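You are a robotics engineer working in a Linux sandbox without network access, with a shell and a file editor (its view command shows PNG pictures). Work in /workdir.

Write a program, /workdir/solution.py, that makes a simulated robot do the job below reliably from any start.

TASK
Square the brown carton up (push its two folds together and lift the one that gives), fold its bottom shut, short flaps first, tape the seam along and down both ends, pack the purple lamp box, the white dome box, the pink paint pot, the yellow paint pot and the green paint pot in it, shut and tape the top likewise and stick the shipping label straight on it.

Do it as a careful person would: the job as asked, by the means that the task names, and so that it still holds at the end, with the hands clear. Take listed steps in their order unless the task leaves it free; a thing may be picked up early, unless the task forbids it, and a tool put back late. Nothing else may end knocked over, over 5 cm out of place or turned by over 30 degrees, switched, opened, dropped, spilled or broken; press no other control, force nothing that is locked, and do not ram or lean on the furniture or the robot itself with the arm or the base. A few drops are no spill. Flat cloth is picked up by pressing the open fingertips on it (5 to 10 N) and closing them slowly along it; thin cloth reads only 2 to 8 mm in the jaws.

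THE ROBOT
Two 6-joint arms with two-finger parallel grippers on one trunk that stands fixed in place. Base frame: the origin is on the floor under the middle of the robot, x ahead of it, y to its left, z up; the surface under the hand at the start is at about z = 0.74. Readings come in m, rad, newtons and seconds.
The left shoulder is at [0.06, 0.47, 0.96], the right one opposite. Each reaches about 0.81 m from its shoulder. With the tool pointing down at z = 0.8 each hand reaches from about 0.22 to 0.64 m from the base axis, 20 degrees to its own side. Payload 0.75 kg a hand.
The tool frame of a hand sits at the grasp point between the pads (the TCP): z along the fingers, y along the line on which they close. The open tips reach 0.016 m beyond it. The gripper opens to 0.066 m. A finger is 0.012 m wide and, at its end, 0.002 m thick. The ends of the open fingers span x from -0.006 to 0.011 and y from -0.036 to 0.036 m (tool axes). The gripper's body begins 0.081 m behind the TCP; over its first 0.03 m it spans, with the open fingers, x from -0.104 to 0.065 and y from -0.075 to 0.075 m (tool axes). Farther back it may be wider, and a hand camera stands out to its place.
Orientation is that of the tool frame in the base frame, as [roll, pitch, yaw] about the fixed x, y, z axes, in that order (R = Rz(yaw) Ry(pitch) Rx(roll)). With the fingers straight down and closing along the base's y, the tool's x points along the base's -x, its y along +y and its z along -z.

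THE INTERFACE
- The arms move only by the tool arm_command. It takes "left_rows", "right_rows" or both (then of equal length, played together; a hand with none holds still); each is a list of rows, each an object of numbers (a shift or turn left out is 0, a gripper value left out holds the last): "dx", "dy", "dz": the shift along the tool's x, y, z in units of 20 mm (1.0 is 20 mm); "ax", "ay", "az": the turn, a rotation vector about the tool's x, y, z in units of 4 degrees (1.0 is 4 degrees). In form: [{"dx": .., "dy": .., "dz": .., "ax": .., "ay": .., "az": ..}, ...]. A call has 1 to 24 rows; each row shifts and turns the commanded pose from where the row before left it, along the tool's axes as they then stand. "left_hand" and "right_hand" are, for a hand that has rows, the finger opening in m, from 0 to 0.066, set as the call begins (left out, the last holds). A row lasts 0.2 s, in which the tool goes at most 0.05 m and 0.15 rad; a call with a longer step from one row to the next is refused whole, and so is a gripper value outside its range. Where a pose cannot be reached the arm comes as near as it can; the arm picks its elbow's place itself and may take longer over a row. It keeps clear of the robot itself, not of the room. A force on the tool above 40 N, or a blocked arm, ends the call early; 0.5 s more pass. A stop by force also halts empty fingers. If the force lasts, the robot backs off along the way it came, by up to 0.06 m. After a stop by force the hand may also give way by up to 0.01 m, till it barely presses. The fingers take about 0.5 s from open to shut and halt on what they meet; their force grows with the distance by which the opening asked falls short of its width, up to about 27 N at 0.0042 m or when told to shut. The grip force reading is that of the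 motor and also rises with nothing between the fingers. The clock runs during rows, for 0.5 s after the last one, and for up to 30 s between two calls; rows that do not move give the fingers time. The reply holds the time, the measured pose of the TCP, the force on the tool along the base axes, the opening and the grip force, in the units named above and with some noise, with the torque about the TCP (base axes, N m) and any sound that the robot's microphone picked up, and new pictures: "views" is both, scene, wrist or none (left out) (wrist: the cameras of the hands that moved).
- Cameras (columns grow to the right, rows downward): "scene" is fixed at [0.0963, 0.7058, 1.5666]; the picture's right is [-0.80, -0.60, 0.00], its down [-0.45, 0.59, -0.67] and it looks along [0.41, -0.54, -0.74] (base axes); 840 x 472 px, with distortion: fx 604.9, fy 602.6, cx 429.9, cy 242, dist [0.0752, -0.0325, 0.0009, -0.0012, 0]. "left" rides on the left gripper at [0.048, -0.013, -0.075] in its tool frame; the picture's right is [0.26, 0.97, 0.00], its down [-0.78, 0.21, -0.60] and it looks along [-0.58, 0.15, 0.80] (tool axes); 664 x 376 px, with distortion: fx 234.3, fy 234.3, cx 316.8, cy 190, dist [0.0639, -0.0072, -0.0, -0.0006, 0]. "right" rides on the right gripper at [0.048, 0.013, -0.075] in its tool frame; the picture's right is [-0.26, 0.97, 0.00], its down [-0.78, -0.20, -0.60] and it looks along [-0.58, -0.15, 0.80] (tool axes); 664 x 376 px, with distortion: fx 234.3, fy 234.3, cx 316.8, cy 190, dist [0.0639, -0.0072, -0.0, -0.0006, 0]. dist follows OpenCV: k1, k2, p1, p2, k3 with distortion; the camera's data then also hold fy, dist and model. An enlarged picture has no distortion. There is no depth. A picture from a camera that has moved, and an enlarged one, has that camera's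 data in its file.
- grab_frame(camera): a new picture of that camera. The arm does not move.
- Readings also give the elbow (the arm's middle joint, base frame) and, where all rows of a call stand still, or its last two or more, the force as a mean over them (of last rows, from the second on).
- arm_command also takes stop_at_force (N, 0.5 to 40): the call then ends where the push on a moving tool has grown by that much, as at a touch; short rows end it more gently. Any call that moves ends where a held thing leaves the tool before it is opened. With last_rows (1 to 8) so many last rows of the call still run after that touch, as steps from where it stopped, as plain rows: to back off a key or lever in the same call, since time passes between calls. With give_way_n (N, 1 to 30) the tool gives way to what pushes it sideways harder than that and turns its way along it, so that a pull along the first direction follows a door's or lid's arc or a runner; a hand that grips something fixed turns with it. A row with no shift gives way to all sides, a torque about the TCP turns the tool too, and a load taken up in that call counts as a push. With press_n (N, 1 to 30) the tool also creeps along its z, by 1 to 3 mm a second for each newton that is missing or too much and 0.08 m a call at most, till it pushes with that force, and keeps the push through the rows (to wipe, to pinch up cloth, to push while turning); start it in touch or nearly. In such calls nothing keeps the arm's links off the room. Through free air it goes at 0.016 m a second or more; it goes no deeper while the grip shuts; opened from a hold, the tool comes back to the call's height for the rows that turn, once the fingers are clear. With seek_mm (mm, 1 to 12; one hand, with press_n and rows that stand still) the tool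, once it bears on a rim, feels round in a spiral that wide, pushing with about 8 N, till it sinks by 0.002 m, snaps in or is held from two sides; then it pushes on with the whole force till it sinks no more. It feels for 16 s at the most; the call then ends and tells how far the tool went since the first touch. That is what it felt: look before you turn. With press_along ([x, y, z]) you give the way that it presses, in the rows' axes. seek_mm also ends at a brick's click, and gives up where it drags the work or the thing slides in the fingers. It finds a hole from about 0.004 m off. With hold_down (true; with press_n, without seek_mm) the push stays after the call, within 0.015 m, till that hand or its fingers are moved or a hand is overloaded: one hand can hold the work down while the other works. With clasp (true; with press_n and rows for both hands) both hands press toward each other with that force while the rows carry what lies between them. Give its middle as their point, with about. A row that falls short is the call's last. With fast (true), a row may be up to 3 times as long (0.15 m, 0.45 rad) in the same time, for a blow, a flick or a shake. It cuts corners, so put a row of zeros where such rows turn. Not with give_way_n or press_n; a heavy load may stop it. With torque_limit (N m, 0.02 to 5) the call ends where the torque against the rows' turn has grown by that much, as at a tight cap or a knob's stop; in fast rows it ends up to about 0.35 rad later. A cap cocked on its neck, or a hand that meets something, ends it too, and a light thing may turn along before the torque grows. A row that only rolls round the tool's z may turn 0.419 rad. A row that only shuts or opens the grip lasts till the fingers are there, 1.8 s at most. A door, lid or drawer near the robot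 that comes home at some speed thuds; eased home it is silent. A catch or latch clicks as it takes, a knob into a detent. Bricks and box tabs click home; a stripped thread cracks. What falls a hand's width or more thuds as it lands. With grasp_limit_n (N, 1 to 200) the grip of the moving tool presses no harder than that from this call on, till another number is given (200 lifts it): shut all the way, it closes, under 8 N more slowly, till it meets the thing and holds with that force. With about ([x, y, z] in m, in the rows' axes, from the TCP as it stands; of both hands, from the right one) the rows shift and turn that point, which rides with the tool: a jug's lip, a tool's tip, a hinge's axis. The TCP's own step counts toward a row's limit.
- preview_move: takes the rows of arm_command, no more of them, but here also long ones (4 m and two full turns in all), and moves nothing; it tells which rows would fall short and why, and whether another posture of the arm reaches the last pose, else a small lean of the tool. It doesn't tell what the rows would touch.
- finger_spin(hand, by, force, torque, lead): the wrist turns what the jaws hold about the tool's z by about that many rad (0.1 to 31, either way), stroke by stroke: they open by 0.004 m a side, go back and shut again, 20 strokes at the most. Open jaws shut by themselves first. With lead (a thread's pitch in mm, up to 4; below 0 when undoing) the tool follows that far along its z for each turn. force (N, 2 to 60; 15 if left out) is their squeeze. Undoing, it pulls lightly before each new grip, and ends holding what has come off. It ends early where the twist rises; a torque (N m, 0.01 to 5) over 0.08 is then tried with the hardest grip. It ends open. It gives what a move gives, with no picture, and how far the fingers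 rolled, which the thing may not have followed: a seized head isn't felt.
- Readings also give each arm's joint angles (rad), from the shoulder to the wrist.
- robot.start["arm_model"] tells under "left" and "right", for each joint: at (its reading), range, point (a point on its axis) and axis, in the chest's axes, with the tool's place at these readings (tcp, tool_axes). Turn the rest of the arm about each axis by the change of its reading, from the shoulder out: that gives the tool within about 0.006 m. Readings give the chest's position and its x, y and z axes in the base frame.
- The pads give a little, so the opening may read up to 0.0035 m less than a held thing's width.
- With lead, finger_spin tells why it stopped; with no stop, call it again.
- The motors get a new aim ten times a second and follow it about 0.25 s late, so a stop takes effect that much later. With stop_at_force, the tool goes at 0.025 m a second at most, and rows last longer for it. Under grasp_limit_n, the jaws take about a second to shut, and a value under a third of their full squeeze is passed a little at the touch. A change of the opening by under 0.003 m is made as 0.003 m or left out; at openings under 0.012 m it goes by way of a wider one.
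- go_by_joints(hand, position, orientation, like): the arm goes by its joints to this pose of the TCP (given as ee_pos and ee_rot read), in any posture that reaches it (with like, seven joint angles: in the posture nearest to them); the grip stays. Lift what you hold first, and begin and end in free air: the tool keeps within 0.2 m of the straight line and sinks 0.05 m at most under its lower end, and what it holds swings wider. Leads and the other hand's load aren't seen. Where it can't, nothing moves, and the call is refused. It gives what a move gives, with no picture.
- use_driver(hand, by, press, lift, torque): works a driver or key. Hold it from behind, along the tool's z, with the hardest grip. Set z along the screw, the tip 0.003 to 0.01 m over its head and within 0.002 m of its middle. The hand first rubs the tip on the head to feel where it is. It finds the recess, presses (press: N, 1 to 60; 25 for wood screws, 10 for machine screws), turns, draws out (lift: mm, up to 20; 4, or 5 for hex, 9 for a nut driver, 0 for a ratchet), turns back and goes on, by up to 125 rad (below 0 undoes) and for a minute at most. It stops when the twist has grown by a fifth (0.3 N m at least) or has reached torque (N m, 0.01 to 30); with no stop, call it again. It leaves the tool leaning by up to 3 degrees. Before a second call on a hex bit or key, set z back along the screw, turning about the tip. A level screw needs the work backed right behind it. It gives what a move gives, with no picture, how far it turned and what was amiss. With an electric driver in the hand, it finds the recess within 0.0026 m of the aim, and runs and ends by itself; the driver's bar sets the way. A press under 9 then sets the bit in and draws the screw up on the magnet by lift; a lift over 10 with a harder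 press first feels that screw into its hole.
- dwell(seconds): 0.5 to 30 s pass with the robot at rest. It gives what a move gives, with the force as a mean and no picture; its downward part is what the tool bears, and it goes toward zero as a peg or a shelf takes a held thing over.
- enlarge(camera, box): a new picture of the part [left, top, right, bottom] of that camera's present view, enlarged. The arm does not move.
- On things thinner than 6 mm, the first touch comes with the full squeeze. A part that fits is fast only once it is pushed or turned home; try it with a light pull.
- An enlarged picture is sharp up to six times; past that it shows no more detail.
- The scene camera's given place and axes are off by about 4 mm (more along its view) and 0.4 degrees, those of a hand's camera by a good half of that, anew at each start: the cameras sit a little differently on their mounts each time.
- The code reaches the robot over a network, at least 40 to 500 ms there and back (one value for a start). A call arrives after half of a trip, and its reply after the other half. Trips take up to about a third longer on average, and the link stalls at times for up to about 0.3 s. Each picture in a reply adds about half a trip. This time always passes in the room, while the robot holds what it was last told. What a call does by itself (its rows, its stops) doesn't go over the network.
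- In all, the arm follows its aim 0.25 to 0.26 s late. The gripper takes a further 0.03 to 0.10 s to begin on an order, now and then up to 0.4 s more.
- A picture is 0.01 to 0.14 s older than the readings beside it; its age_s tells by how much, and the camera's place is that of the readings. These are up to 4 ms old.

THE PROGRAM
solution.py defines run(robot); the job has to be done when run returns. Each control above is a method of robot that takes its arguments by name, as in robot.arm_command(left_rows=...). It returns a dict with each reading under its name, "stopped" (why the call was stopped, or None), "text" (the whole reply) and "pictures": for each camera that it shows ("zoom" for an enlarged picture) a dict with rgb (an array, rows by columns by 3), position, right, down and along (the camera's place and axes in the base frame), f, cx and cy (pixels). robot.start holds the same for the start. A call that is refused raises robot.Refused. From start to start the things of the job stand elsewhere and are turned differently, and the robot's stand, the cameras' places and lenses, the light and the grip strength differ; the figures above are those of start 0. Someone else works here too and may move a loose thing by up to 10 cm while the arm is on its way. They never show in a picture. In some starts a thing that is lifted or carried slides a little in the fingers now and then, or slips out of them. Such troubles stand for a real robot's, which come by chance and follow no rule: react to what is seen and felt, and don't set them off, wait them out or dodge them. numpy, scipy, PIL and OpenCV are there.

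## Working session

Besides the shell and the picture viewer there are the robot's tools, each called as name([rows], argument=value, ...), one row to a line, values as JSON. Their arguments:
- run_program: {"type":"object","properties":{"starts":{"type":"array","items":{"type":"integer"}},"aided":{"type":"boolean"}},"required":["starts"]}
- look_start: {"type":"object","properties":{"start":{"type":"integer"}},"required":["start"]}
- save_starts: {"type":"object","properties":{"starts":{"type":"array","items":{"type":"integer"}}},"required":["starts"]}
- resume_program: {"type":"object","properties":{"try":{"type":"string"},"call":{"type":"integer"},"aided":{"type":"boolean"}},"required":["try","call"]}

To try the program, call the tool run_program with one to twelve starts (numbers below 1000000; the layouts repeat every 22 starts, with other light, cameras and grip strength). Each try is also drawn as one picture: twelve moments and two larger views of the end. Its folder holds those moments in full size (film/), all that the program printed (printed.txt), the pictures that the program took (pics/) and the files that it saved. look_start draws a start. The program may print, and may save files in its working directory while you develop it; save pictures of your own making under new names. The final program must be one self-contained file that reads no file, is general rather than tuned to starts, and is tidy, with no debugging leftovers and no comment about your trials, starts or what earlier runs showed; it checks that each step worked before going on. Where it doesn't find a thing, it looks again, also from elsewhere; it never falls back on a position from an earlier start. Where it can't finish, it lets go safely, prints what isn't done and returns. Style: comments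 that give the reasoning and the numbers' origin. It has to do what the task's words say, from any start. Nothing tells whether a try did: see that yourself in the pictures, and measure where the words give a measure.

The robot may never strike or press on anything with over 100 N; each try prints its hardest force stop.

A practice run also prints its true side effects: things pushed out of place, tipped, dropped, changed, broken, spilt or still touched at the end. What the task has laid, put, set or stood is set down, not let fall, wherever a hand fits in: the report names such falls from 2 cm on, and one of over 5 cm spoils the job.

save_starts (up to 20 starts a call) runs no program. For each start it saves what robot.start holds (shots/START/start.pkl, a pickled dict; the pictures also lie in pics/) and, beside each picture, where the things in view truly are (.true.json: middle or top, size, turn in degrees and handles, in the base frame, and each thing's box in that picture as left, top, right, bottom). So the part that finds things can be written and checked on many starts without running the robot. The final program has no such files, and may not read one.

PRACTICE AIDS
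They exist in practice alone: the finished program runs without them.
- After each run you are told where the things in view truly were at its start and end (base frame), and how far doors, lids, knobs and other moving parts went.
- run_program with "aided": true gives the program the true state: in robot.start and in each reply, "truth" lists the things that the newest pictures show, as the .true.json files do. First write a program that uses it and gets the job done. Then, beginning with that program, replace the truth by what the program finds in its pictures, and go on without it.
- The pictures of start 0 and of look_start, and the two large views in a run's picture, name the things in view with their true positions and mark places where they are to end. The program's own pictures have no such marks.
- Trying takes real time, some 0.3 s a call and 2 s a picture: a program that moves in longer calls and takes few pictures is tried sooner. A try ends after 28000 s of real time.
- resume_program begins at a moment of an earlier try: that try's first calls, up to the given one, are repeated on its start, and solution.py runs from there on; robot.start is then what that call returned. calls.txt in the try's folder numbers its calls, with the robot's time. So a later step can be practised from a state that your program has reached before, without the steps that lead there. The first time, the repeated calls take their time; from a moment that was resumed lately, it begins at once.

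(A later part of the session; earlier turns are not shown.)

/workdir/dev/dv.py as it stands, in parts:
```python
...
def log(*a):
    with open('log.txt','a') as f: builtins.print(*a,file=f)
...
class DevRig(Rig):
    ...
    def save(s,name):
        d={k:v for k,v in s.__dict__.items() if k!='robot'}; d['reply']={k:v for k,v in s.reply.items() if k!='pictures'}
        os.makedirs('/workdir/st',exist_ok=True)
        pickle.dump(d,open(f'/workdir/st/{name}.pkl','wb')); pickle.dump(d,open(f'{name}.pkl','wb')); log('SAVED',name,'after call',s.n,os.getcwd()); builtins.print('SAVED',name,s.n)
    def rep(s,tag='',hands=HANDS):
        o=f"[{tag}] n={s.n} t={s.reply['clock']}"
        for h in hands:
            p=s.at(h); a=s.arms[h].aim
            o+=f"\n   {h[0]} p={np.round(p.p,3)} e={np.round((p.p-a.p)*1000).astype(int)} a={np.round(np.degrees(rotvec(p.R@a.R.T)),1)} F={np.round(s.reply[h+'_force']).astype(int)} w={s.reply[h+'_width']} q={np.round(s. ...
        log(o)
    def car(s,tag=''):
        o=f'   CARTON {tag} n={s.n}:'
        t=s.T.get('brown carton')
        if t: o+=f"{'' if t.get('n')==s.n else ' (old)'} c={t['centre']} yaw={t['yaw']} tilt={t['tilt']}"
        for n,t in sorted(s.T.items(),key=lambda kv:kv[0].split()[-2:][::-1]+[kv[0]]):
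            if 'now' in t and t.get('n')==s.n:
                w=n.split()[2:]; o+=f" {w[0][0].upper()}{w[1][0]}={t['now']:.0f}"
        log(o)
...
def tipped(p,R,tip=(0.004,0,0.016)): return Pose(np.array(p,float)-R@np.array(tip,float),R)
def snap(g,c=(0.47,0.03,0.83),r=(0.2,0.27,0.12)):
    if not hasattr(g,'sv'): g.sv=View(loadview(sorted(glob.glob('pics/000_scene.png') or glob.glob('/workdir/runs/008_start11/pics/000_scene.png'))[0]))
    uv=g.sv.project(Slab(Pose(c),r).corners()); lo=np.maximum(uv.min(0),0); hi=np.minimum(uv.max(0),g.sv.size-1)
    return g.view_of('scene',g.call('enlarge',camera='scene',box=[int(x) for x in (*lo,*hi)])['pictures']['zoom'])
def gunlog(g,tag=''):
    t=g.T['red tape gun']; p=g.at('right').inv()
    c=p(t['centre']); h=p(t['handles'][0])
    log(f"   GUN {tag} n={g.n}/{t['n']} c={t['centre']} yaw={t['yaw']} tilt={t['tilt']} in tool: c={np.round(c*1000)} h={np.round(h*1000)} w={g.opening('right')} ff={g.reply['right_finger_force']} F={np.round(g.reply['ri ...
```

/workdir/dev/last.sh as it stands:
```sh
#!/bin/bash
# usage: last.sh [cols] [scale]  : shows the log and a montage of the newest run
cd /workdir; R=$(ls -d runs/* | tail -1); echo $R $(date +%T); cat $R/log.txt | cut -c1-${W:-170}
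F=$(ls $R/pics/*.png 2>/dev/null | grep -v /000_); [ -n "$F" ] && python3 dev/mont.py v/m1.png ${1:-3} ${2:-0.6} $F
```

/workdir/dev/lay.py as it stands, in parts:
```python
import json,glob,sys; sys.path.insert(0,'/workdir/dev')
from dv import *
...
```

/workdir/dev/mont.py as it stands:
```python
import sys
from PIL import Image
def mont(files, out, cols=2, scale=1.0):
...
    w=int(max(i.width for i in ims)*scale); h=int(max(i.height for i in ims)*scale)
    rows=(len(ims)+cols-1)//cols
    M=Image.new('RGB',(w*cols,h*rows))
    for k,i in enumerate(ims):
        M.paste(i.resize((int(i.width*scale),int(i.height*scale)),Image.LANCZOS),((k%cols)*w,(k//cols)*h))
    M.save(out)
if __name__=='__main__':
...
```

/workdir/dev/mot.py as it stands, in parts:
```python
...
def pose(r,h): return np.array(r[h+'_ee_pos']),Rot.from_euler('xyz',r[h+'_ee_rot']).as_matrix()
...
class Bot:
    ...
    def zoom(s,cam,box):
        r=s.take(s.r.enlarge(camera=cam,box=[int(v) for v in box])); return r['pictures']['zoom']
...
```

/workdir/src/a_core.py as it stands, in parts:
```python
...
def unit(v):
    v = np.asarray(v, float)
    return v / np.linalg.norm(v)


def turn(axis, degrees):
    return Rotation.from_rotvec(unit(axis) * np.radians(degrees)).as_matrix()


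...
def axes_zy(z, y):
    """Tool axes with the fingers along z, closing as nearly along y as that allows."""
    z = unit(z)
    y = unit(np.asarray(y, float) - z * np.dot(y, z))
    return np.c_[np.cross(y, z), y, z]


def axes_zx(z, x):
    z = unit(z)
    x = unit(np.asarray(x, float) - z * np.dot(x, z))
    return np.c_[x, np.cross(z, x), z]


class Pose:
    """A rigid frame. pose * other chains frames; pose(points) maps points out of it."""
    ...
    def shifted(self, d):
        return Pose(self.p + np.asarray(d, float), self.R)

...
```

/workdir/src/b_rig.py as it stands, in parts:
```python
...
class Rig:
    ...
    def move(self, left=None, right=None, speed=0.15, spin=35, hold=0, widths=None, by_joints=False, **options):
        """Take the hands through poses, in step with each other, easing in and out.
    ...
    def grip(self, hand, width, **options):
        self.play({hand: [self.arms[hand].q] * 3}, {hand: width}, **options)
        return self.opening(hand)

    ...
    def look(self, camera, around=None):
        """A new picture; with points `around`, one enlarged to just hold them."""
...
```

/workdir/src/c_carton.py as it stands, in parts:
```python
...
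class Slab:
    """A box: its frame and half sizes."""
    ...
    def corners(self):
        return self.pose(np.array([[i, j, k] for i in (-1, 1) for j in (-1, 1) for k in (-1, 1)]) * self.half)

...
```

View /workdir/v/m1.png

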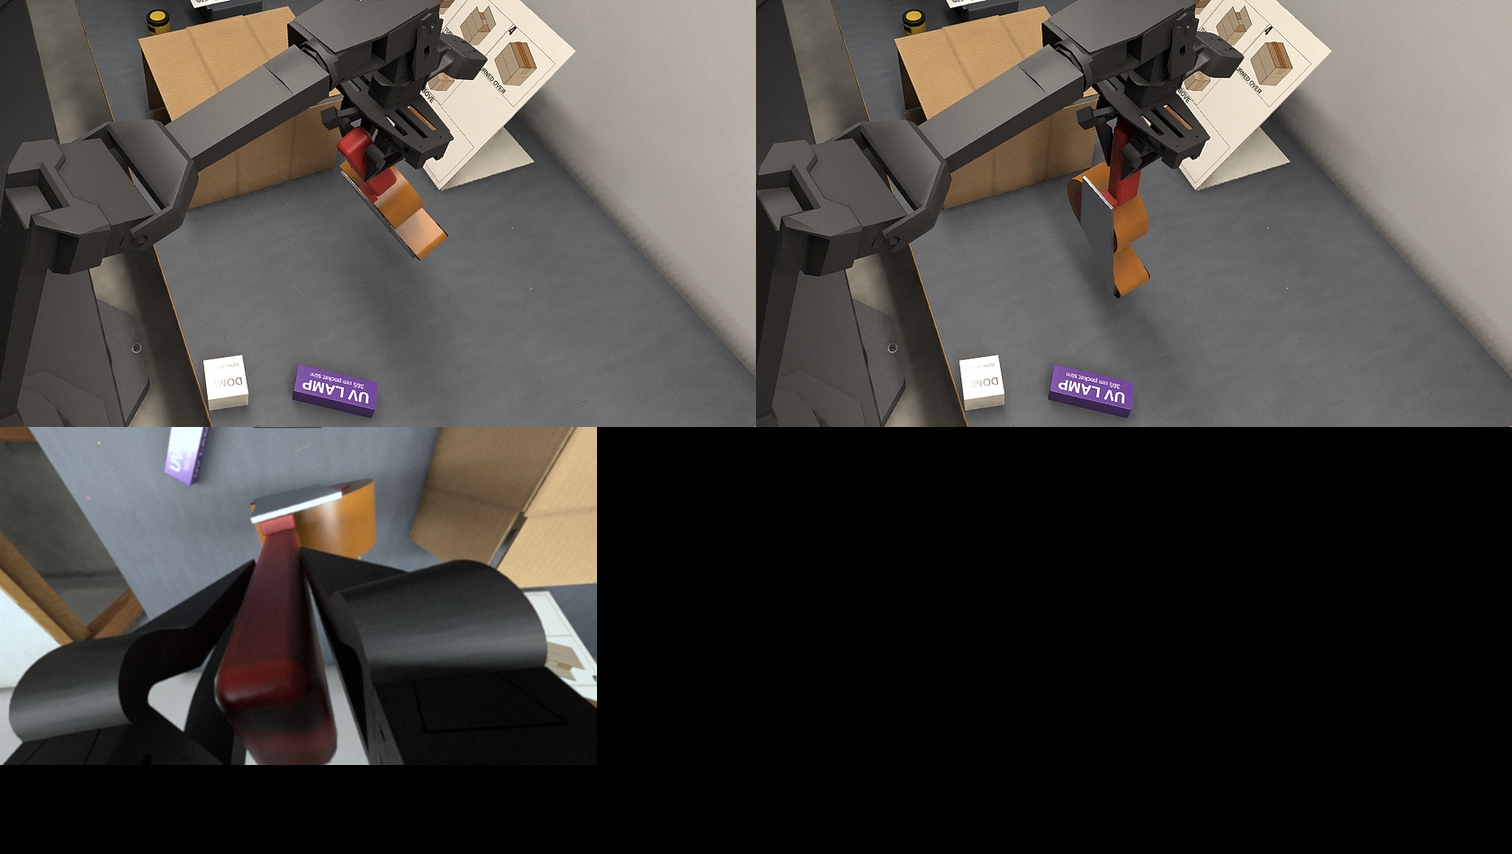

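```bash
cd /workdir; cat > solution.py <<'E'
import sys; sys.path.insert(0,'/workdir/dev')
from dv import *
def run(robot):
    g=DevRig(robot,'/workdir/st/sq91.pkl')
    G=Pose([0.559,-0.336,0.769],turn(Z,10))
    H=tipped([-0.029,-0.017,-0.010],turn(Y,-18)@axes_zy(-Z,Y),(0.0045,0,0.016)); grip=G*H; log(H.R[:,2])
    g.move(right=g.right.aim.shifted([0,-0.06,0.03]))
    g.move(right=grip*Pose([0,0,-0.1]),by_joints=True,widths={'right':0.05})
    g.move(right=grip,speed=0.08); g.rep('down',['right']); gunlog(g)
    g.grip('right',0.0); gunlog(g,'shut')
    g.move(right=grip.shifted([0,0,0.07]),speed=0.05,hold=2); g.rep('up',['right']); gunlog(g)
    L=lambda z: tipped([0.483,0.10,z],axes_zx(turn(X,-30)@-Z,Y),(0.0045,0,0.016))
    def gun(x,y,theta,z=0.835):
        R=turn(Z,90-theta); return Pose(vec(x,y,z)-R@vec(0.1415,-0.05,0),R)*H
    g.move(L(0.96),gun(0.44,-0.22,40),speed=0.08,spin=20,widths={'left':0.066}); gunlog(g,'moved')
    g.move(L(0.908),gun(0.40,-0.15,20),speed=0.05,spin=20); g.rep(); gunlog(g,'near'); g.car(); snap(g); g.save('gun2')
    for y in (-0.139,-0.134,-0.129):
        g.move(right=gun(0.40,y,20),speed=0.03,hold=2); g.rep('press',['right']); gunlog(g); g.car()
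    for x in (0.43,0.47,0.52):
        g.move(right=gun(x,y,20),speed=0.03,hold=2); g.rep('roll',['right']); gunlog(g); g.car()
    snap(g); g.look('right'); g.save('gun3')
E
```

```text
(no output)
```

resume_program(try="019_start11", call=49, aided=true)

```text
start 11: the program ran to its end; ended at 173 s after 16 calls; force stops 0; side effects: parcel back is still touched; parcel gun is still touched; picture: runs/022_start11/film.png
truly, at the start (base frame, m): brown carton middle [0.48, 0.085, 0.742], turned -90.0 degrees; purple lamp box middle [0.445, -0.481, 0.756], turned 147.0 degrees; brown carton inside top [0.435, 0.085, 0.828], turned -90.0 degrees; white dome box middle [0.313, -0.424, 0.76], turned 169.0 degrees; pink paint pot middle [0.404, 0.252, 0.76], turned 4.0 degrees; yellow paint pot middle [0.43, 0.347, 0.76], turned -136.0 degrees; green paint pot middle [0.457, 0.494, 0.76], turned -67.0 degrees; shipping label middle [0.555, 0.34, 0.815], turned -90.0 degrees; brown carton back bottom flap middle [0.386, -0.085, 0.752], turned to 0.0 degrees (shut 90.0, open 0.0); brown carton left bottom flap middle [0.39, 0.12, 0.749], turned to 0.0 degrees (shut 90.0, open 0.0); label feeder middle [0.581, 0.34, 0.777], turned -90.0 degrees; brown carton right bottom flap middle [0.39, -0.12, 0.745], turned to -0.0 degrees (shut 90.0, open 0.0); brown carton left wall middle [0.48, 0.12, 0.749], turned to 2.0 degrees (shut 90.0, open 0.0); brown carton front bottom flap middle [0.386, 0.085, 0.742], turned to 0.0 degrees (shut 90.0, open 0.0); brown carton back wall middle [0.48, -0.085, 0.752], turned to 178.0 degrees (shut 90.0, open 0.0); brown carton right wall middle [0.48, -0.12, 0.745], turned to 2.0 degrees (shut 90.0, open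 0.0)
truly, at the end (base frame, m): brown carton middle [0.491, 0.0, 0.742], turned -86.0 degrees; purple lamp box middle [0.445, -0.481, 0.756], turned 147.0 degrees; white dome box middle [0.313, -0.424, 0.76], turned 169.0 degrees; pink paint pot middle [0.404, 0.252, 0.76], turned 4.0 degrees; yellow paint pot middle [0.43, 0.347, 0.76], turned -136.0 degrees; green paint pot middle [0.457, 0.494, 0.76], turned -67.0 degrees; shipping label middle [0.555, 0.34, 0.815], turned -90.0 degrees; red tape gun middle [0.424, -0.25, 0.83], turned 69.0 degrees; brown carton left wall middle [0.482, 0.12, 0.829], turned to 88.6 degrees (shut 90.0, open 0.0); brown carton back wall middle [0.491, -0.004, 0.915], turned to 91.4 degrees (shut 90.0, open 0.0); brown carton left bottom flap middle [0.392, 0.113, 0.829], turned to -0.0 degrees (shut 90.0, open 0.0); brown carton left top flap middle [0.572, 0.127, 0.829], turned to -0.0 degrees (shut 90.0, open 0.0); brown carton back bottom flap middle [0.398, -0.01, 0.915], turned to 0.0 degrees (shut 90.0, open 0.0); brown carton back top flap middle [0.585, 0.003, 0.915], turned to 0.0 degrees (shut 90.0, open 0.0); brown carton right bottom flap middle [0.41, -0.129, 0.828], turned to 1.4 degrees (shut 90.0, open 0.0); brown carton right wall middle [0.5, -0.123, 0.829], turned to 88.6 degrees (shut 90.0, open 0.0)
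truly, parts that move: brown carton back bottom flap turns from 90 (shut) to 0 (open) degrees: 0 at the start, 0 to 0 on the way, 0 at the end; brown carton left bottom flap turns from 90 (shut) to 0 (open) degrees: 0 at the start, 0 to 0 on the way, -0 at the end; brown carton right bottom flap turns from 90 (shut) to 0 (open) degrees: -0 at the start, -0 to 9.3 on the way, 1.4 at the end; brown carton left wall turns from 90 (shut) to 0 (open) degrees: 2 at the start, 2 to 90.7 on the way, 88.6 at the end; brown carton front bottom flap turns from 90 (shut) to 0 (open) degrees: 0 at the start, 0 to 0 on the way, 0 at the end; brown carton back wall turns from 90 (shut) to 0 (open) degrees: 178 at the start, 89.3 to 178 on the way, 91.4 at the end; brown carton right wall turns from 90 (shut) to 0 (open) degrees: 2 at the start, 2 to 90.7 on the way, 88.6 at the end; brown carton right top flap turns from 90 (shut) to 0 (open) degrees: -0 at the start, -0 to -0 on the way, -0 at the end
SAVED gun2 57
SAVED gun3 65
```

```bash
cd /workdir; W=170 dev/last.sh 2 0.9 | grep -v '^\[' | sed 's/ q=.*//; s/ Bb=.*Bw/ Bw/'
```

```text
runs/022_start11 06:45:40
   r p=[ 0.531 -0.36   0.773] e=[-2 -2 -2] a=[-0.1  0.3 -0.1] F=[-5 -1  2] w=0.05
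   GUN  n=52/52 c=[0.559, -0.336, 0.769] yaw=10.0 tilt=0 in tool: c=[-29.  19.  14.] h=[ 60.   2. -15.] w=0.05 ff=0.0 F=[-5.  -1.2  1.9] T=[0.0, 0.12, -0.02] []
   GUN shut n=53/53 c=[0.559, -0.335, 0.769] yaw=10.0 tilt=0 in tool: c=[-28.  19.  14.] h=[ 61.   2. -15.] w=0.0217 ff=32.8 F=[-5.1 -1.1  1.3] T=[0.11, 0.15, -0.01] []
   r p=[ 0.528 -0.36   0.835] e=[ -5  -2 -10] a=[-0.2  1.7 -0. ] F=[ 0  0 -8] w=0.0217
   GUN  n=54/54 c=[0.555, -0.335, 0.829] yaw=10.0 tilt=2 in tool: c=[-28.  20.  15.] h=[ 61.   2. -14.] w=0.0217 ff=32.7 F=[-0.1 -0.4 -7.8] T=[-0.08, 0.06, 0.03] []
   GUN moved n=55/55 c=[0.308, -0.298, 0.831] yaw=50.0 tilt=1 in tool: c=[-27.  17.  14.] h=[ 62.  -0. -15.] w=0.0217 ff=33.3 F=[ 4.3  0.7 -5.8] T=[-0.27, 0.18, 0.05] []
   l p=[0.482 0.099 0.936] e=[-1 -5 12] a=[-1.2 -0.1  0.3] F=[ 3 -3 13] w=0.0658
   r p=[ 0.308 -0.302  0.838] e=[-2 -2 -3] a=[-0.4  0.8  0.2] F=[-4 -2 -3] w=0.0217
   GUN near n=56/56 c=[0.301, -0.268, 0.833] yaw=70.0 tilt=1 in tool: c=[-26.  18.  14.] h=[ 63.   0. -15.] w=0.0217 ff=32.9 F=[-4.1 -1.6 -3.4] T=[-0.25, -0.13, 0.01] []
   CARTON  n=56: c=[0.483, -0.004, 0.742] yaw=-90.0 tilt=0 Bw=91 Lw=89
SAVED gun2 after call 57 /workdir/runs/022_start11
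   r p=[ 0.308 -0.292  0.837] e=[-2 -3 -4] a=[-0.6  0.9 -0.2] F=[-4 -4 -3] w=0.0217
   GUN  n=58/58 c=[0.302, -0.258, 0.832] yaw=70.0 tilt=1 in tool: c=[-27.  17.  14.] h=[ 62.   0. -16.] w=0.0217 ff=32.9 F=[-4.3 -4.4 -3. ] T=[-0.27, 0.14, -0.09] []
   CARTON  n=58: c=[0.483, -0.004, 0.742] yaw=-90.0 tilt=0 Bw=92 Lw=88
   r p=[ 0.307 -0.288  0.837] e=[-3 -5 -4] a=[-0.6  1.2 -0.8] F=[-4 -6 -3] w=0.0217
   GUN  n=59/59 c=[0.302, -0.254, 0.832] yaw=69.0 tilt=1 in tool: c=[-27.  17.  14.] h=[ 62.  -0. -16.] w=0.0217 ff=32.4 F=[-3.9 -6.  -2.6] T=[-0.2, 0.1, -0.17] []
   CARTON  n=59: c=[0.483, -0.004, 0.742] yaw=-90.0 tilt=0 Bw=92 Lw=88
   r p=[ 0.308 -0.284  0.837] e=[-3 -6 -5] a=[-0.7  1.1 -1.1] F=[-5 -8 -3] w=0.0217
   GUN  n=60/60 c=[0.302, -0.251, 0.831] yaw=69.0 tilt=1 in tool: c=[-26.  17.  14.] h=[ 63.   1. -15.] w=0.0217 ff=32.7 F=[-4.6 -8.4 -2.6] T=[-0.27, 0.15, -0.35] []
   CARTON  n=60: c=[0.483, -0.004, 0.742] yaw=-90.0 tilt=0 Bw=92 Lw=88
   r p=[ 0.337 -0.288  0.836] e=[-3 -9 -6] a=[-0.8  1.7 -2.1] F=[-6 -9 -4] w=0.0217
   GUN  n=61/61 c=[0.332, -0.253, 0.831] yaw=68.0 tilt=2 in tool: c=[-27.  18.  14.] h=[ 61.   1. -15.] w=0.0217 ff=32.6 F=[-5.9 -9.2 -3.9] T=[-0.27, -0.14, -0.62] []
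   CARTON  n=61: c=[0.483, -0.004, 0.742] yaw=-90.0 tilt=0 Bw=91 Lw=89
   r p=[ 0.379 -0.287  0.836] e=[-2 -9 -6] a=[-0.5  1.5 -1.9] F=[-5 -8 -5] w=0.0217
   GUN  n=62/62 c=[0.374, -0.253, 0.831] yaw=68.0 tilt=2 in tool: c=[-27.  17.  14.] h=[ 62.   1. -16.] w=0.0217 ff=33.4 F=[-5.3 -7.7 -4.6] T=[-0.2, -0.08, -0.61] []
   CARTON  n=62: c=[0.484, -0.003, 0.742] yaw=-89.0 tilt=0 Bw=91 Lw=89
   r p=[ 0.429 -0.285  0.835] e=[-1 -6 -6] a=[-0.5  1.  -0.5] F=[-5 -4 -4] w=0.0217
   GUN  n=63/63 c=[0.424, -0.25, 0.83] yaw=69.0 tilt=1 in tool: c=[-28.  17.  14.] h=[ 61.   1. -16.] w=0.0217 ff=33.6 F=[-5.3 -3.8 -3.8] T=[-0.18, -0.13, -0.26] []
   CARTON  n=63: c=[0.491, 0.0, 0.742] yaw=-86.0 tilt=0 Bw=91 Lw=89 Rw=89
SAVED gun3 after call 65 /workdir/runs/022_start11
```

View /workdir/v/m1.png

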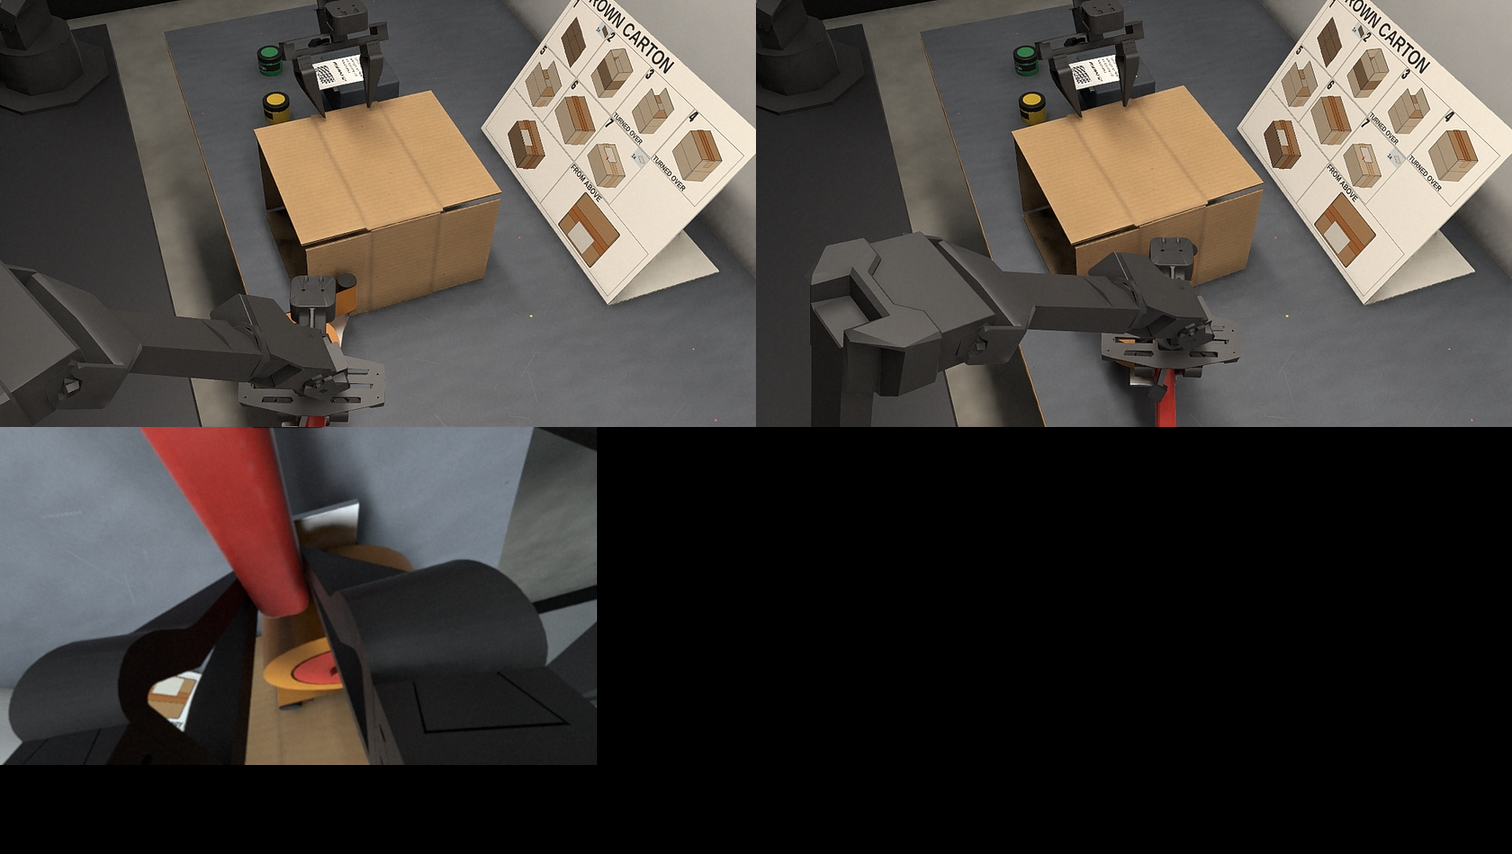

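```bash
cd /workdir; python3 -c "
import cv2,glob
f=sorted(glob.glob('runs/022*/pics/*zoom.png'))[-1]; a=cv2.imread(f)[230:400,340:640]
b=cv2.imread(sorted(glob.glob('runs/022*/film/*.png'))[-1]); print(b.shape)
cv2.imwrite('v/m1.png',cv2.resize(a,None,fx=3,fy=3,interpolation=cv2.INTER_CUBIC))"
```

```text
(400, 640, 3)
```

View /workdir/v/m1.png

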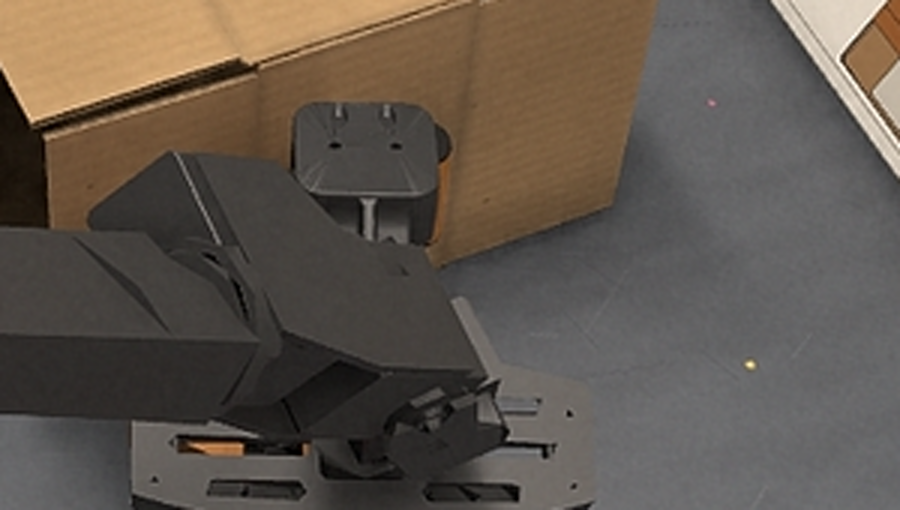

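View /workdir/runs/022_start11/film.png

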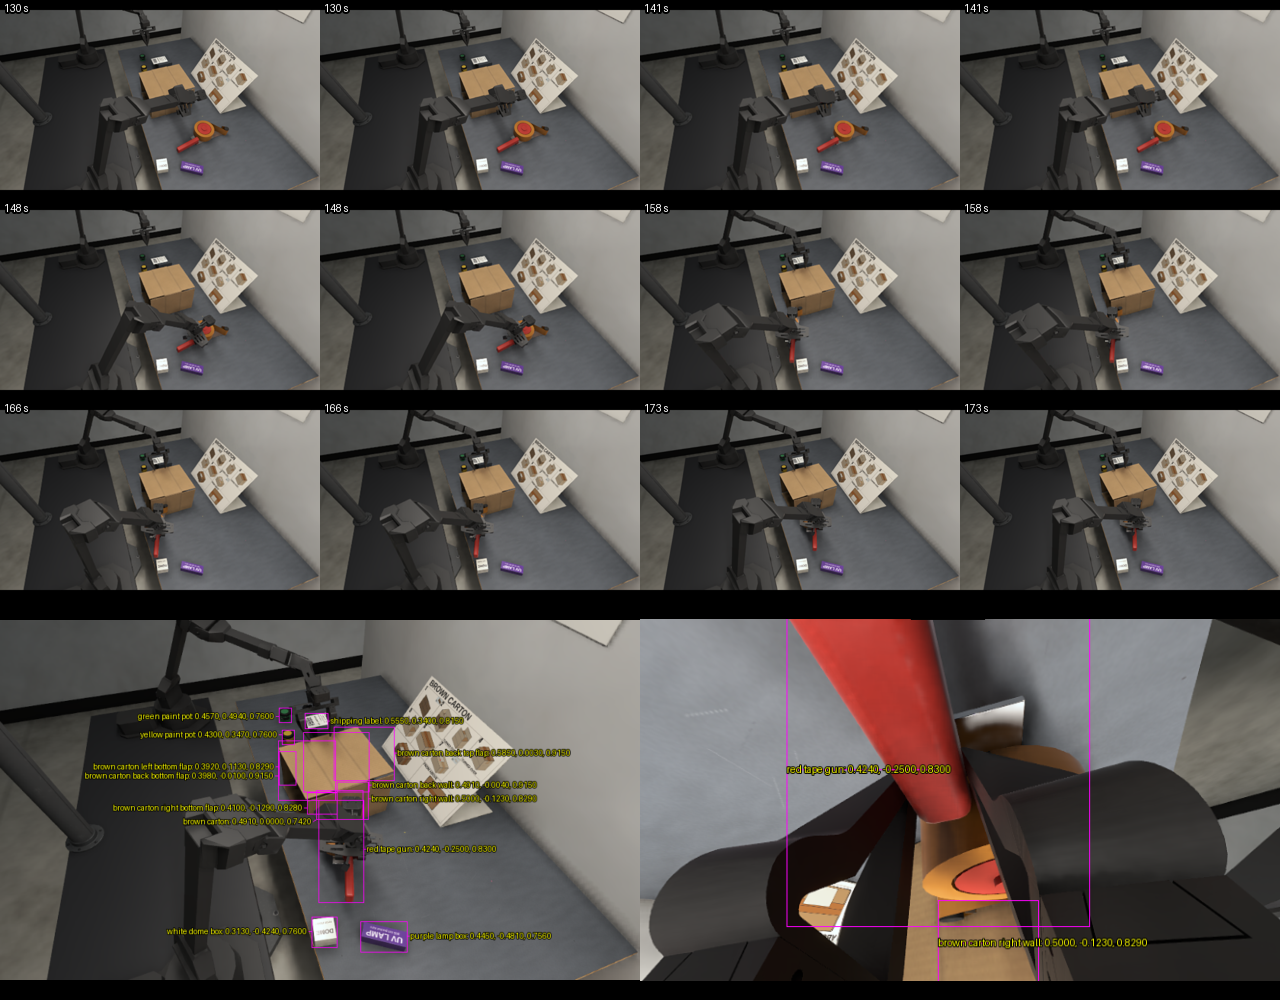

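```bash
cd /workdir; cat > solution.py <<'E'
import sys; sys.path.insert(0,'/workdir/dev')
from dv import *
def run(robot):
    g=DevRig(robot,'/workdir/st/gun3.pkl')
    H=tipped([-0.029,-0.017,-0.010],turn(Y,-18)@axes_zy(-Z,Y),(0.0045,0,0.016))
    def gun(x,y,theta,z=0.835):
        R=turn(Z,90-theta); return Pose(vec(x,y,z)-R@vec(0.1415,-0.05,0),R)*H
    g.move(right=gun(0.54,-0.17,20),speed=0.03,hold=2); g.rep('off',['right']); gunlog(g); g.car()
    g.move(right=gun(0.56,-0.27,20),speed=0.05,hold=2); g.rep('off',['right']); gunlog(g); g.car()
    snap(g,(0.5,-0.18,0.83),(0.12,0.12,0.08)); g.look('right')
E
```

```text
(no output)
```

resume_program(try="022_start11", call=65, aided=true)

```text
start 11: the program ran to its end; ended at 181 s after 4 calls; force stops 0; side effects: parcel back is still touched; parcel gun is still touched; picture: runs/023_start11/film.png
truly, at the start (base frame, m): brown carton middle [0.48, 0.085, 0.742], turned -90.0 degrees; purple lamp box middle [0.445, -0.481, 0.756], turned 147.0 degrees; brown carton inside top [0.435, 0.085, 0.828], turned -90.0 degrees; white dome box middle [0.313, -0.424, 0.76], turned 169.0 degrees; pink paint pot middle [0.404, 0.252, 0.76], turned 4.0 degrees; yellow paint pot middle [0.43, 0.347, 0.76], turned -136.0 degrees; green paint pot middle [0.457, 0.494, 0.76], turned -67.0 degrees; shipping label middle [0.555, 0.34, 0.815], turned -90.0 degrees; brown carton back bottom flap middle [0.386, -0.085, 0.752], turned to 0.0 degrees (shut 90.0, open 0.0); brown carton left bottom flap middle [0.39, 0.12, 0.749], turned to 0.0 degrees (shut 90.0, open 0.0); label feeder middle [0.581, 0.34, 0.777], turned -90.0 degrees; brown carton right bottom flap middle [0.39, -0.12,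 0.745], turned to -0.0 degrees (shut 90.0, open 0.0); brown carton left wall middle [0.48, 0.12, 0.749], turned to 2.0 degrees (shut 90.0, open 0.0); brown carton front bottom flap middle [0.386, 0.085, 0.742], turned to 0.0 degrees (shut 90.0, open 0.0); brown carton back wall middle [0.48, -0.085, 0.752], turned to 178.0 degrees (shut 90.0, open 0.0); brown carton right wall middle [0.48, -0.12, 0.745], turned to 2.0 degrees (shut 90.0, open 0.0)
truly, at the end (base frame, m): brown carton middle [0.491, 0.0, 0.742], turned -86.0 degrees; purple lamp box middle [0.445, -0.481, 0.756], turned 147.0 degrees; white dome box middle [0.313, -0.424, 0.76], turned 169.0 degrees; pink paint pot middle [0.404, 0.252, 0.76], turned 4.0 degrees; yellow paint pot middle [0.43, 0.347, 0.76], turned -136.0 degrees; green paint pot middle [0.457, 0.494, 0.76], turned -67.0 degrees; shipping label middle [0.555, 0.34, 0.815], turned -90.0 degrees; red tape gun middle [0.463, -0.386, 0.83], turned 70.0 degrees; brown carton left wall middle [0.482, 0.12, 0.829], turned to 88.5 degrees (shut 90.0, open 0.0); brown carton back wall middle [0.491, -0.004, 0.915], turned to 91.5 degrees (shut 90.0, open 0.0); brown carton left bottom flap middle [0.392, 0.113, 0.829], turned to -0.0 degrees (shut 90.0, open 0.0); brown carton left top flap middle [0.572, 0.126, 0.829], turned to -0.0 degrees (shut 90.0, open 0.0); brown carton back bottom flap middle [0.398, -0.011, 0.915], turned to 0.0 degrees (shut 90.0, open 0.0); brown carton back top flap middle [0.585, 0.003, 0.915], turned to 0.0 degrees (shut 90.0, open 0.0); brown carton front bottom flap middle [0.397, -0.006, 0.742], turned to 0.2 degrees (shut 90.0, open 0.0); brown carton right wall middle [0.5, -0.123, 0.829], turned to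 88.5 degrees (shut 90.0, open 0.0)
truly, parts that move: brown carton back bottom flap turns from 90 (shut) to 0 (open) degrees: 0 at the start, 0 to 0 on the way, 0 at the end; brown carton left bottom flap turns from 90 (shut) to 0 (open) degrees: 0 at the start, 0 to 0 on the way, -0 at the end; brown carton right bottom flap turns from 90 (shut) to 0 (open) degrees: -0 at the start, -0 to 9.3 on the way, 1.4 at the end; brown carton left wall turns from 90 (shut) to 0 (open) degrees: 2 at the start, 2 to 90.7 on the way, 88.5 at the end; brown carton front bottom flap turns from 90 (shut) to 0 (open) degrees: 0 at the start, 0 to 0.2 on the way, 0.2 at the end; brown carton back wall turns from 90 (shut) to 0 (open) degrees: 178 at the start, 89.3 to 178 on the way, 91.5 at the end; brown carton right wall turns from 90 (shut) to 0 (open) degrees: 2 at the start, 2 to 90.7 on the way, 88.5 at the end; brown carton right top flap turns from 90 (shut) to 0 (open) degrees: -0 at the start, -0 to -0 on the way, -0 at the end
```

```bash
cd /workdir; W=170 dev/last.sh 2 0.9 | grep -v '^\[' | sed 's/ q=.*//; s/ Bb=.*Bw/ Bw/'
```

```text
runs/023_start11 06:47:31
   r p=[ 0.448 -0.322  0.836] e=[-3 -3 -5] a=[-0.3  0.9 -0. ] F=[-5  0 -3] w=0.0217
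   GUN  n=66/66 c=[0.442, -0.287, 0.83] yaw=70.0 tilt=2 in tool: c=[-28.  17.  15.] h=[ 60.  -1. -17.] w=0.0217 ff=33.5 F=[-5.2 -0.5 -3.4] T=[-0.26, -0.15, -0.01] []
   CARTON  n=66: (old) c=[0.491, 0.0, 0.742] yaw=-86.0 tilt=0 Bw=92 Lw=88 Rw=88
   r p=[ 0.468 -0.421  0.836] e=[-3 -2 -5] a=[0.1 0.8 0.1] F=[-6  0 -3] w=0.0217
   GUN  n=67/67 c=[0.463, -0.385, 0.83] yaw=70.0 tilt=2 in tool: c=[-29.  16.  16.] h=[ 59.  -0. -16.] w=0.0217 ff=32.8 F=[-5.5  0.  -3.2] T=[-0.27, -0.13, -0.07] []
   CARTON  n=67: (old) c=[0.491, 0.0, 0.742] yaw=-86.0 tilt=0 Bw=92 Lw=88 Rw=88
```

View /workdir/v/m1.png

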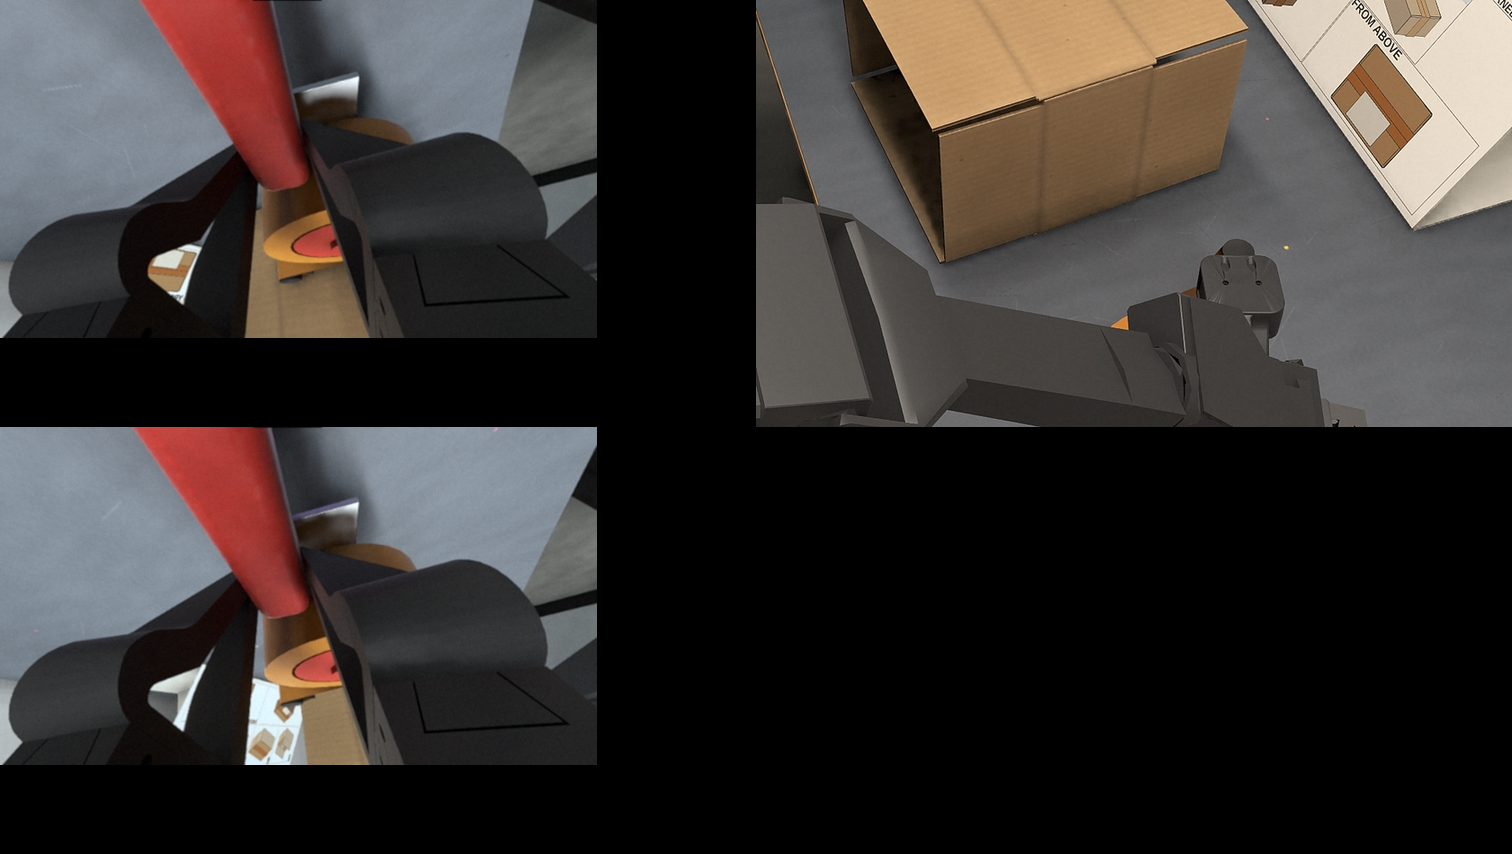

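```bash
cd /workdir; cat > solution.py <<'E'
import sys; sys.path.insert(0,'/workdir/dev')
from dv import *
def aimcam(g,hand,eye,target,up):
    # tool pose whose camera sits at eye and shows target 22 deg above the picture's middle
    s=1 if hand=='left' else -1
    C=Pose([0.048,-0.013*s,-0.075],Rotation.from_matrix(np.c_[[0.26*s,0.97,0],[-0.78,0.21*s,-0.6],[-0.58,0.15*s,0.8]]).as_matrix())
    z=unit(np.subtract(target,eye)); R=axes_zy(z,-np.array(up,float))@turn(X,-24)
    return Pose(eye,R)*C.inv()
def run(robot):
    g=DevRig(robot,'/workdir/st/sq91.pkl')
    G=Pose([0.559,-0.336,0.769],turn(Z,10)); nose=G([0.125,-0.035,0])
    g.move(right=g.right.aim.shifted([0,-0.06,0.03]))
    g.robot.start['pictures']={}
    for eye in ([0.09,-0.035,0.15],[0.06,0.09,0.125],[0.04,-0.16,0.12]):
        g.move(right=aimcam(g,'right',G(eye),nose,G.R@[-1,0,-0.1]),by_joints=True)
        v=g.look('right'); g.robot.start['pictures']['right']=v.picture
        z=g.look('right',Slab(Pose(nose),(0.04,0.04,0.03)).corners()); log(z.pose.p)
        pickle.dump((z.picture,z.pose.p,z.pose.R),open(f'z{g.n}.pkl','wb'))
E
```

```text
(no output)
```

resume_program(try="019_start11", call=49, aided=true)

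```text
start 11: the program crashed; ended at 142 s after 1 calls; force stops 0; side effects: none; picture: runs/024_start11/film.png
truly, at the start (base frame, m): brown carton middle [0.48, 0.085, 0.742], turned -90.0 degrees; purple lamp box middle [0.445, -0.481, 0.756], turned 147.0 degrees; brown carton inside top [0.435, 0.085, 0.828], turned -90.0 degrees; white dome box middle [0.313, -0.424, 0.76], turned 169.0 degrees; pink paint pot middle [0.404, 0.252, 0.76], turned 4.0 degrees; yellow paint pot middle [0.43, 0.347, 0.76], turned -136.0 degrees; green paint pot middle [0.457, 0.494, 0.76], turned -67.0 degrees; shipping label middle [0.555, 0.34, 0.815], turned -90.0 degrees; brown carton back bottom flap middle [0.386, -0.085, 0.752], turned to 0.0 degrees (shut 90.0, open 0.0); brown carton left bottom flap middle [0.39, 0.12, 0.749], turned to 0.0 degrees (shut 90.0, open 0.0); label feeder middle [0.581, 0.34, 0.777], turned -90.0 degrees; brown carton right bottom flap middle [0.39, -0.12, 0.745], turned to -0.0 degrees (shut 90.0, open 0.0); brown carton left wall middle [0.48, 0.12, 0.749], turned to 2.0 degrees (shut 90.0, open 0.0); brown carton front bottom flap middle [0.386, 0.085, 0.742], turned to 0.0 degrees (shut 90.0, open 0.0); brown carton back wall middle [0.48, -0.085, 0.752], turned to 178.0 degrees (shut 90.0, open 0.0); brown carton right wall middle [0.48, -0.12, 0.745], turned to 2.0 degrees (shut 90.0, open 0.0)
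truly, at the end (base frame, m): brown carton middle [0.483, -0.004, 0.742], turned -90.0 degrees; purple lamp box middle [0.445, -0.481, 0.756], turned 147.0 degrees; white dome box middle [0.313, -0.424, 0.76], turned 169.0 degrees; pink paint pot middle [0.404, 0.252, 0.76], turned 4.0 degrees; yellow paint pot middle [0.43, 0.347, 0.76], turned -136.0 degrees; green paint pot middle [0.457, 0.494, 0.76], turned -67.0 degrees; shipping label middle [0.555, 0.34, 0.815], turned -90.0 degrees; brown carton right wall middle [0.484, -0.125, 0.829], turned to 90.7 degrees (shut 90.0, open 0.0); brown carton right bottom flap middle [0.394, -0.125, 0.829], turned to -0.0 degrees (shut 90.0, open 0.0); brown carton right top flap middle [0.573, -0.124, 0.829], turned to -0.0 degrees (shut 90.0, open 0.0); red tape gun middle [0.559, -0.336, 0.769], turned 10.0 degrees; label feeder middle [0.581, 0.34, 0.777], turned -90.0 degrees; brown carton left wall middle [0.482, 0.119, 0.829], turned to 90.7 degrees (shut 90.0, open 0.0); brown carton left bottom flap middle [0.392, 0.119, 0.829], turned to -0.0 degrees (shut 90.0, open 0.0); brown carton back wall middle [0.483, -0.002, 0.915], turned to 89.3 degrees (shut 90.0, open 0.0); brown carton left top flap middle [0.572, 0.12, 0.829], turned to -0.0 degrees (shut 90.0, open 0.0)
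truly, parts that move: brown carton back bottom flap turns from 90 (shut) to 0 (open) degrees: 0 at the start, 0 to 0 on the way, 0 at the end; brown carton left bottom flap turns from 90 (shut) to 0 (open) degrees: 0 at the start, 0 to 0 on the way, -0 at the end; brown carton right bottom flap turns from 90 (shut) to 0 (open) degrees: -0 at the start, -0 to -0 on the way, -0 at the end; brown carton left wall turns from 90 (shut) to 0 (open) degrees: 2 at the start, 2 to 90.7 on the way, 90.7 at the end; brown carton front bottom flap turns from 90 (shut) to 0 (open) degrees: 0 at the start, 0 to 0 on the way, 0 at the end; brown carton back wall turns from 90 (shut) to 0 (open) degrees: 178 at the start, 89.3 to 178 on the way, 89.3 at the end; brown carton right wall turns from 90 (shut) to 0 (open) degrees: 2 at the start, 2 to 90.7 on the way, 90.7 at the end; brown carton right top flap turns from 90 (shut) to 0 (open) degrees: -0 at the start, -0 to -0 on the way, -0 at the end
Traceback (most recent call last):
  File "solution.py", line 15, in run
    g.move(right=aimcam(g,'right',G(eye),nose,G.R@[-1,0,-0.1]),by_joints=True)
    ~~~~~~^^^^^^^^^^^^^^^^^^^^^^^^^^^^^^^^^^^^^^^^^^^^^^^^^^^^^^^^^^^^^^^^^^^^
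  File "/workdir/src/b_rig.py", line 137, in move
    fine = {hand: self.trace(hand, way + way[-1:] * (legs - len(way)), by_joints) for hand, way in ways.items()}
                  ~~~~~~~~~~^^^^^^^^^^^^^^^^^^^^^^^^^^^^^^^^^^^^^^^^^^^^^^^^^^^^^
  File "/workdir/src/b_rig.py", line 162, in trace
    end = arm.solve(goal, begin) if isinstance(goal, Pose) else goal
          ~~~~~~~~~^^^^^^^^^^^^^
  File "/workdir/src/b_rig.py", line 38, in solve
    raise Trouble(f"the {self.hand} hand cannot reach {np.round(pose.p, 3)}")
dv.Trouble: the right hand cannot reach [ 0.703 -0.346  0.844]
```

```bash
cd /workdir; R=$(ls -d runs/* | tail -1); cat $R/log.txt; python3 dev/mont.py v/m1.png 3 0.8 $R/pics/*zoom.png
```

```text
cat: runs/024_start11/log.txt: No such file or directory
Traceback (most recent call last):
  File "/workdir/dev/mont.py", line 12, in <module>
    mont(sys.argv[4:],sys.argv[1],int(sys.argv[2]),float(sys.argv[3]))
    ~~~~^^^^^^^^^^^^^^^^^^^^^^^^^^^^^^^^^^^^^^^^^^^^^^^^^^^^^^^^^^^^^^
  File "/workdir/dev/mont.py", line 4, in mont
    ims=[Image.open(f).convert('RGB') for f in files]
         ~~~~~~~~~~^^^
FileNotFoundError: [Errno 2] No such file or directory: 'runs/024_start11/pics/*zoom.png'
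```

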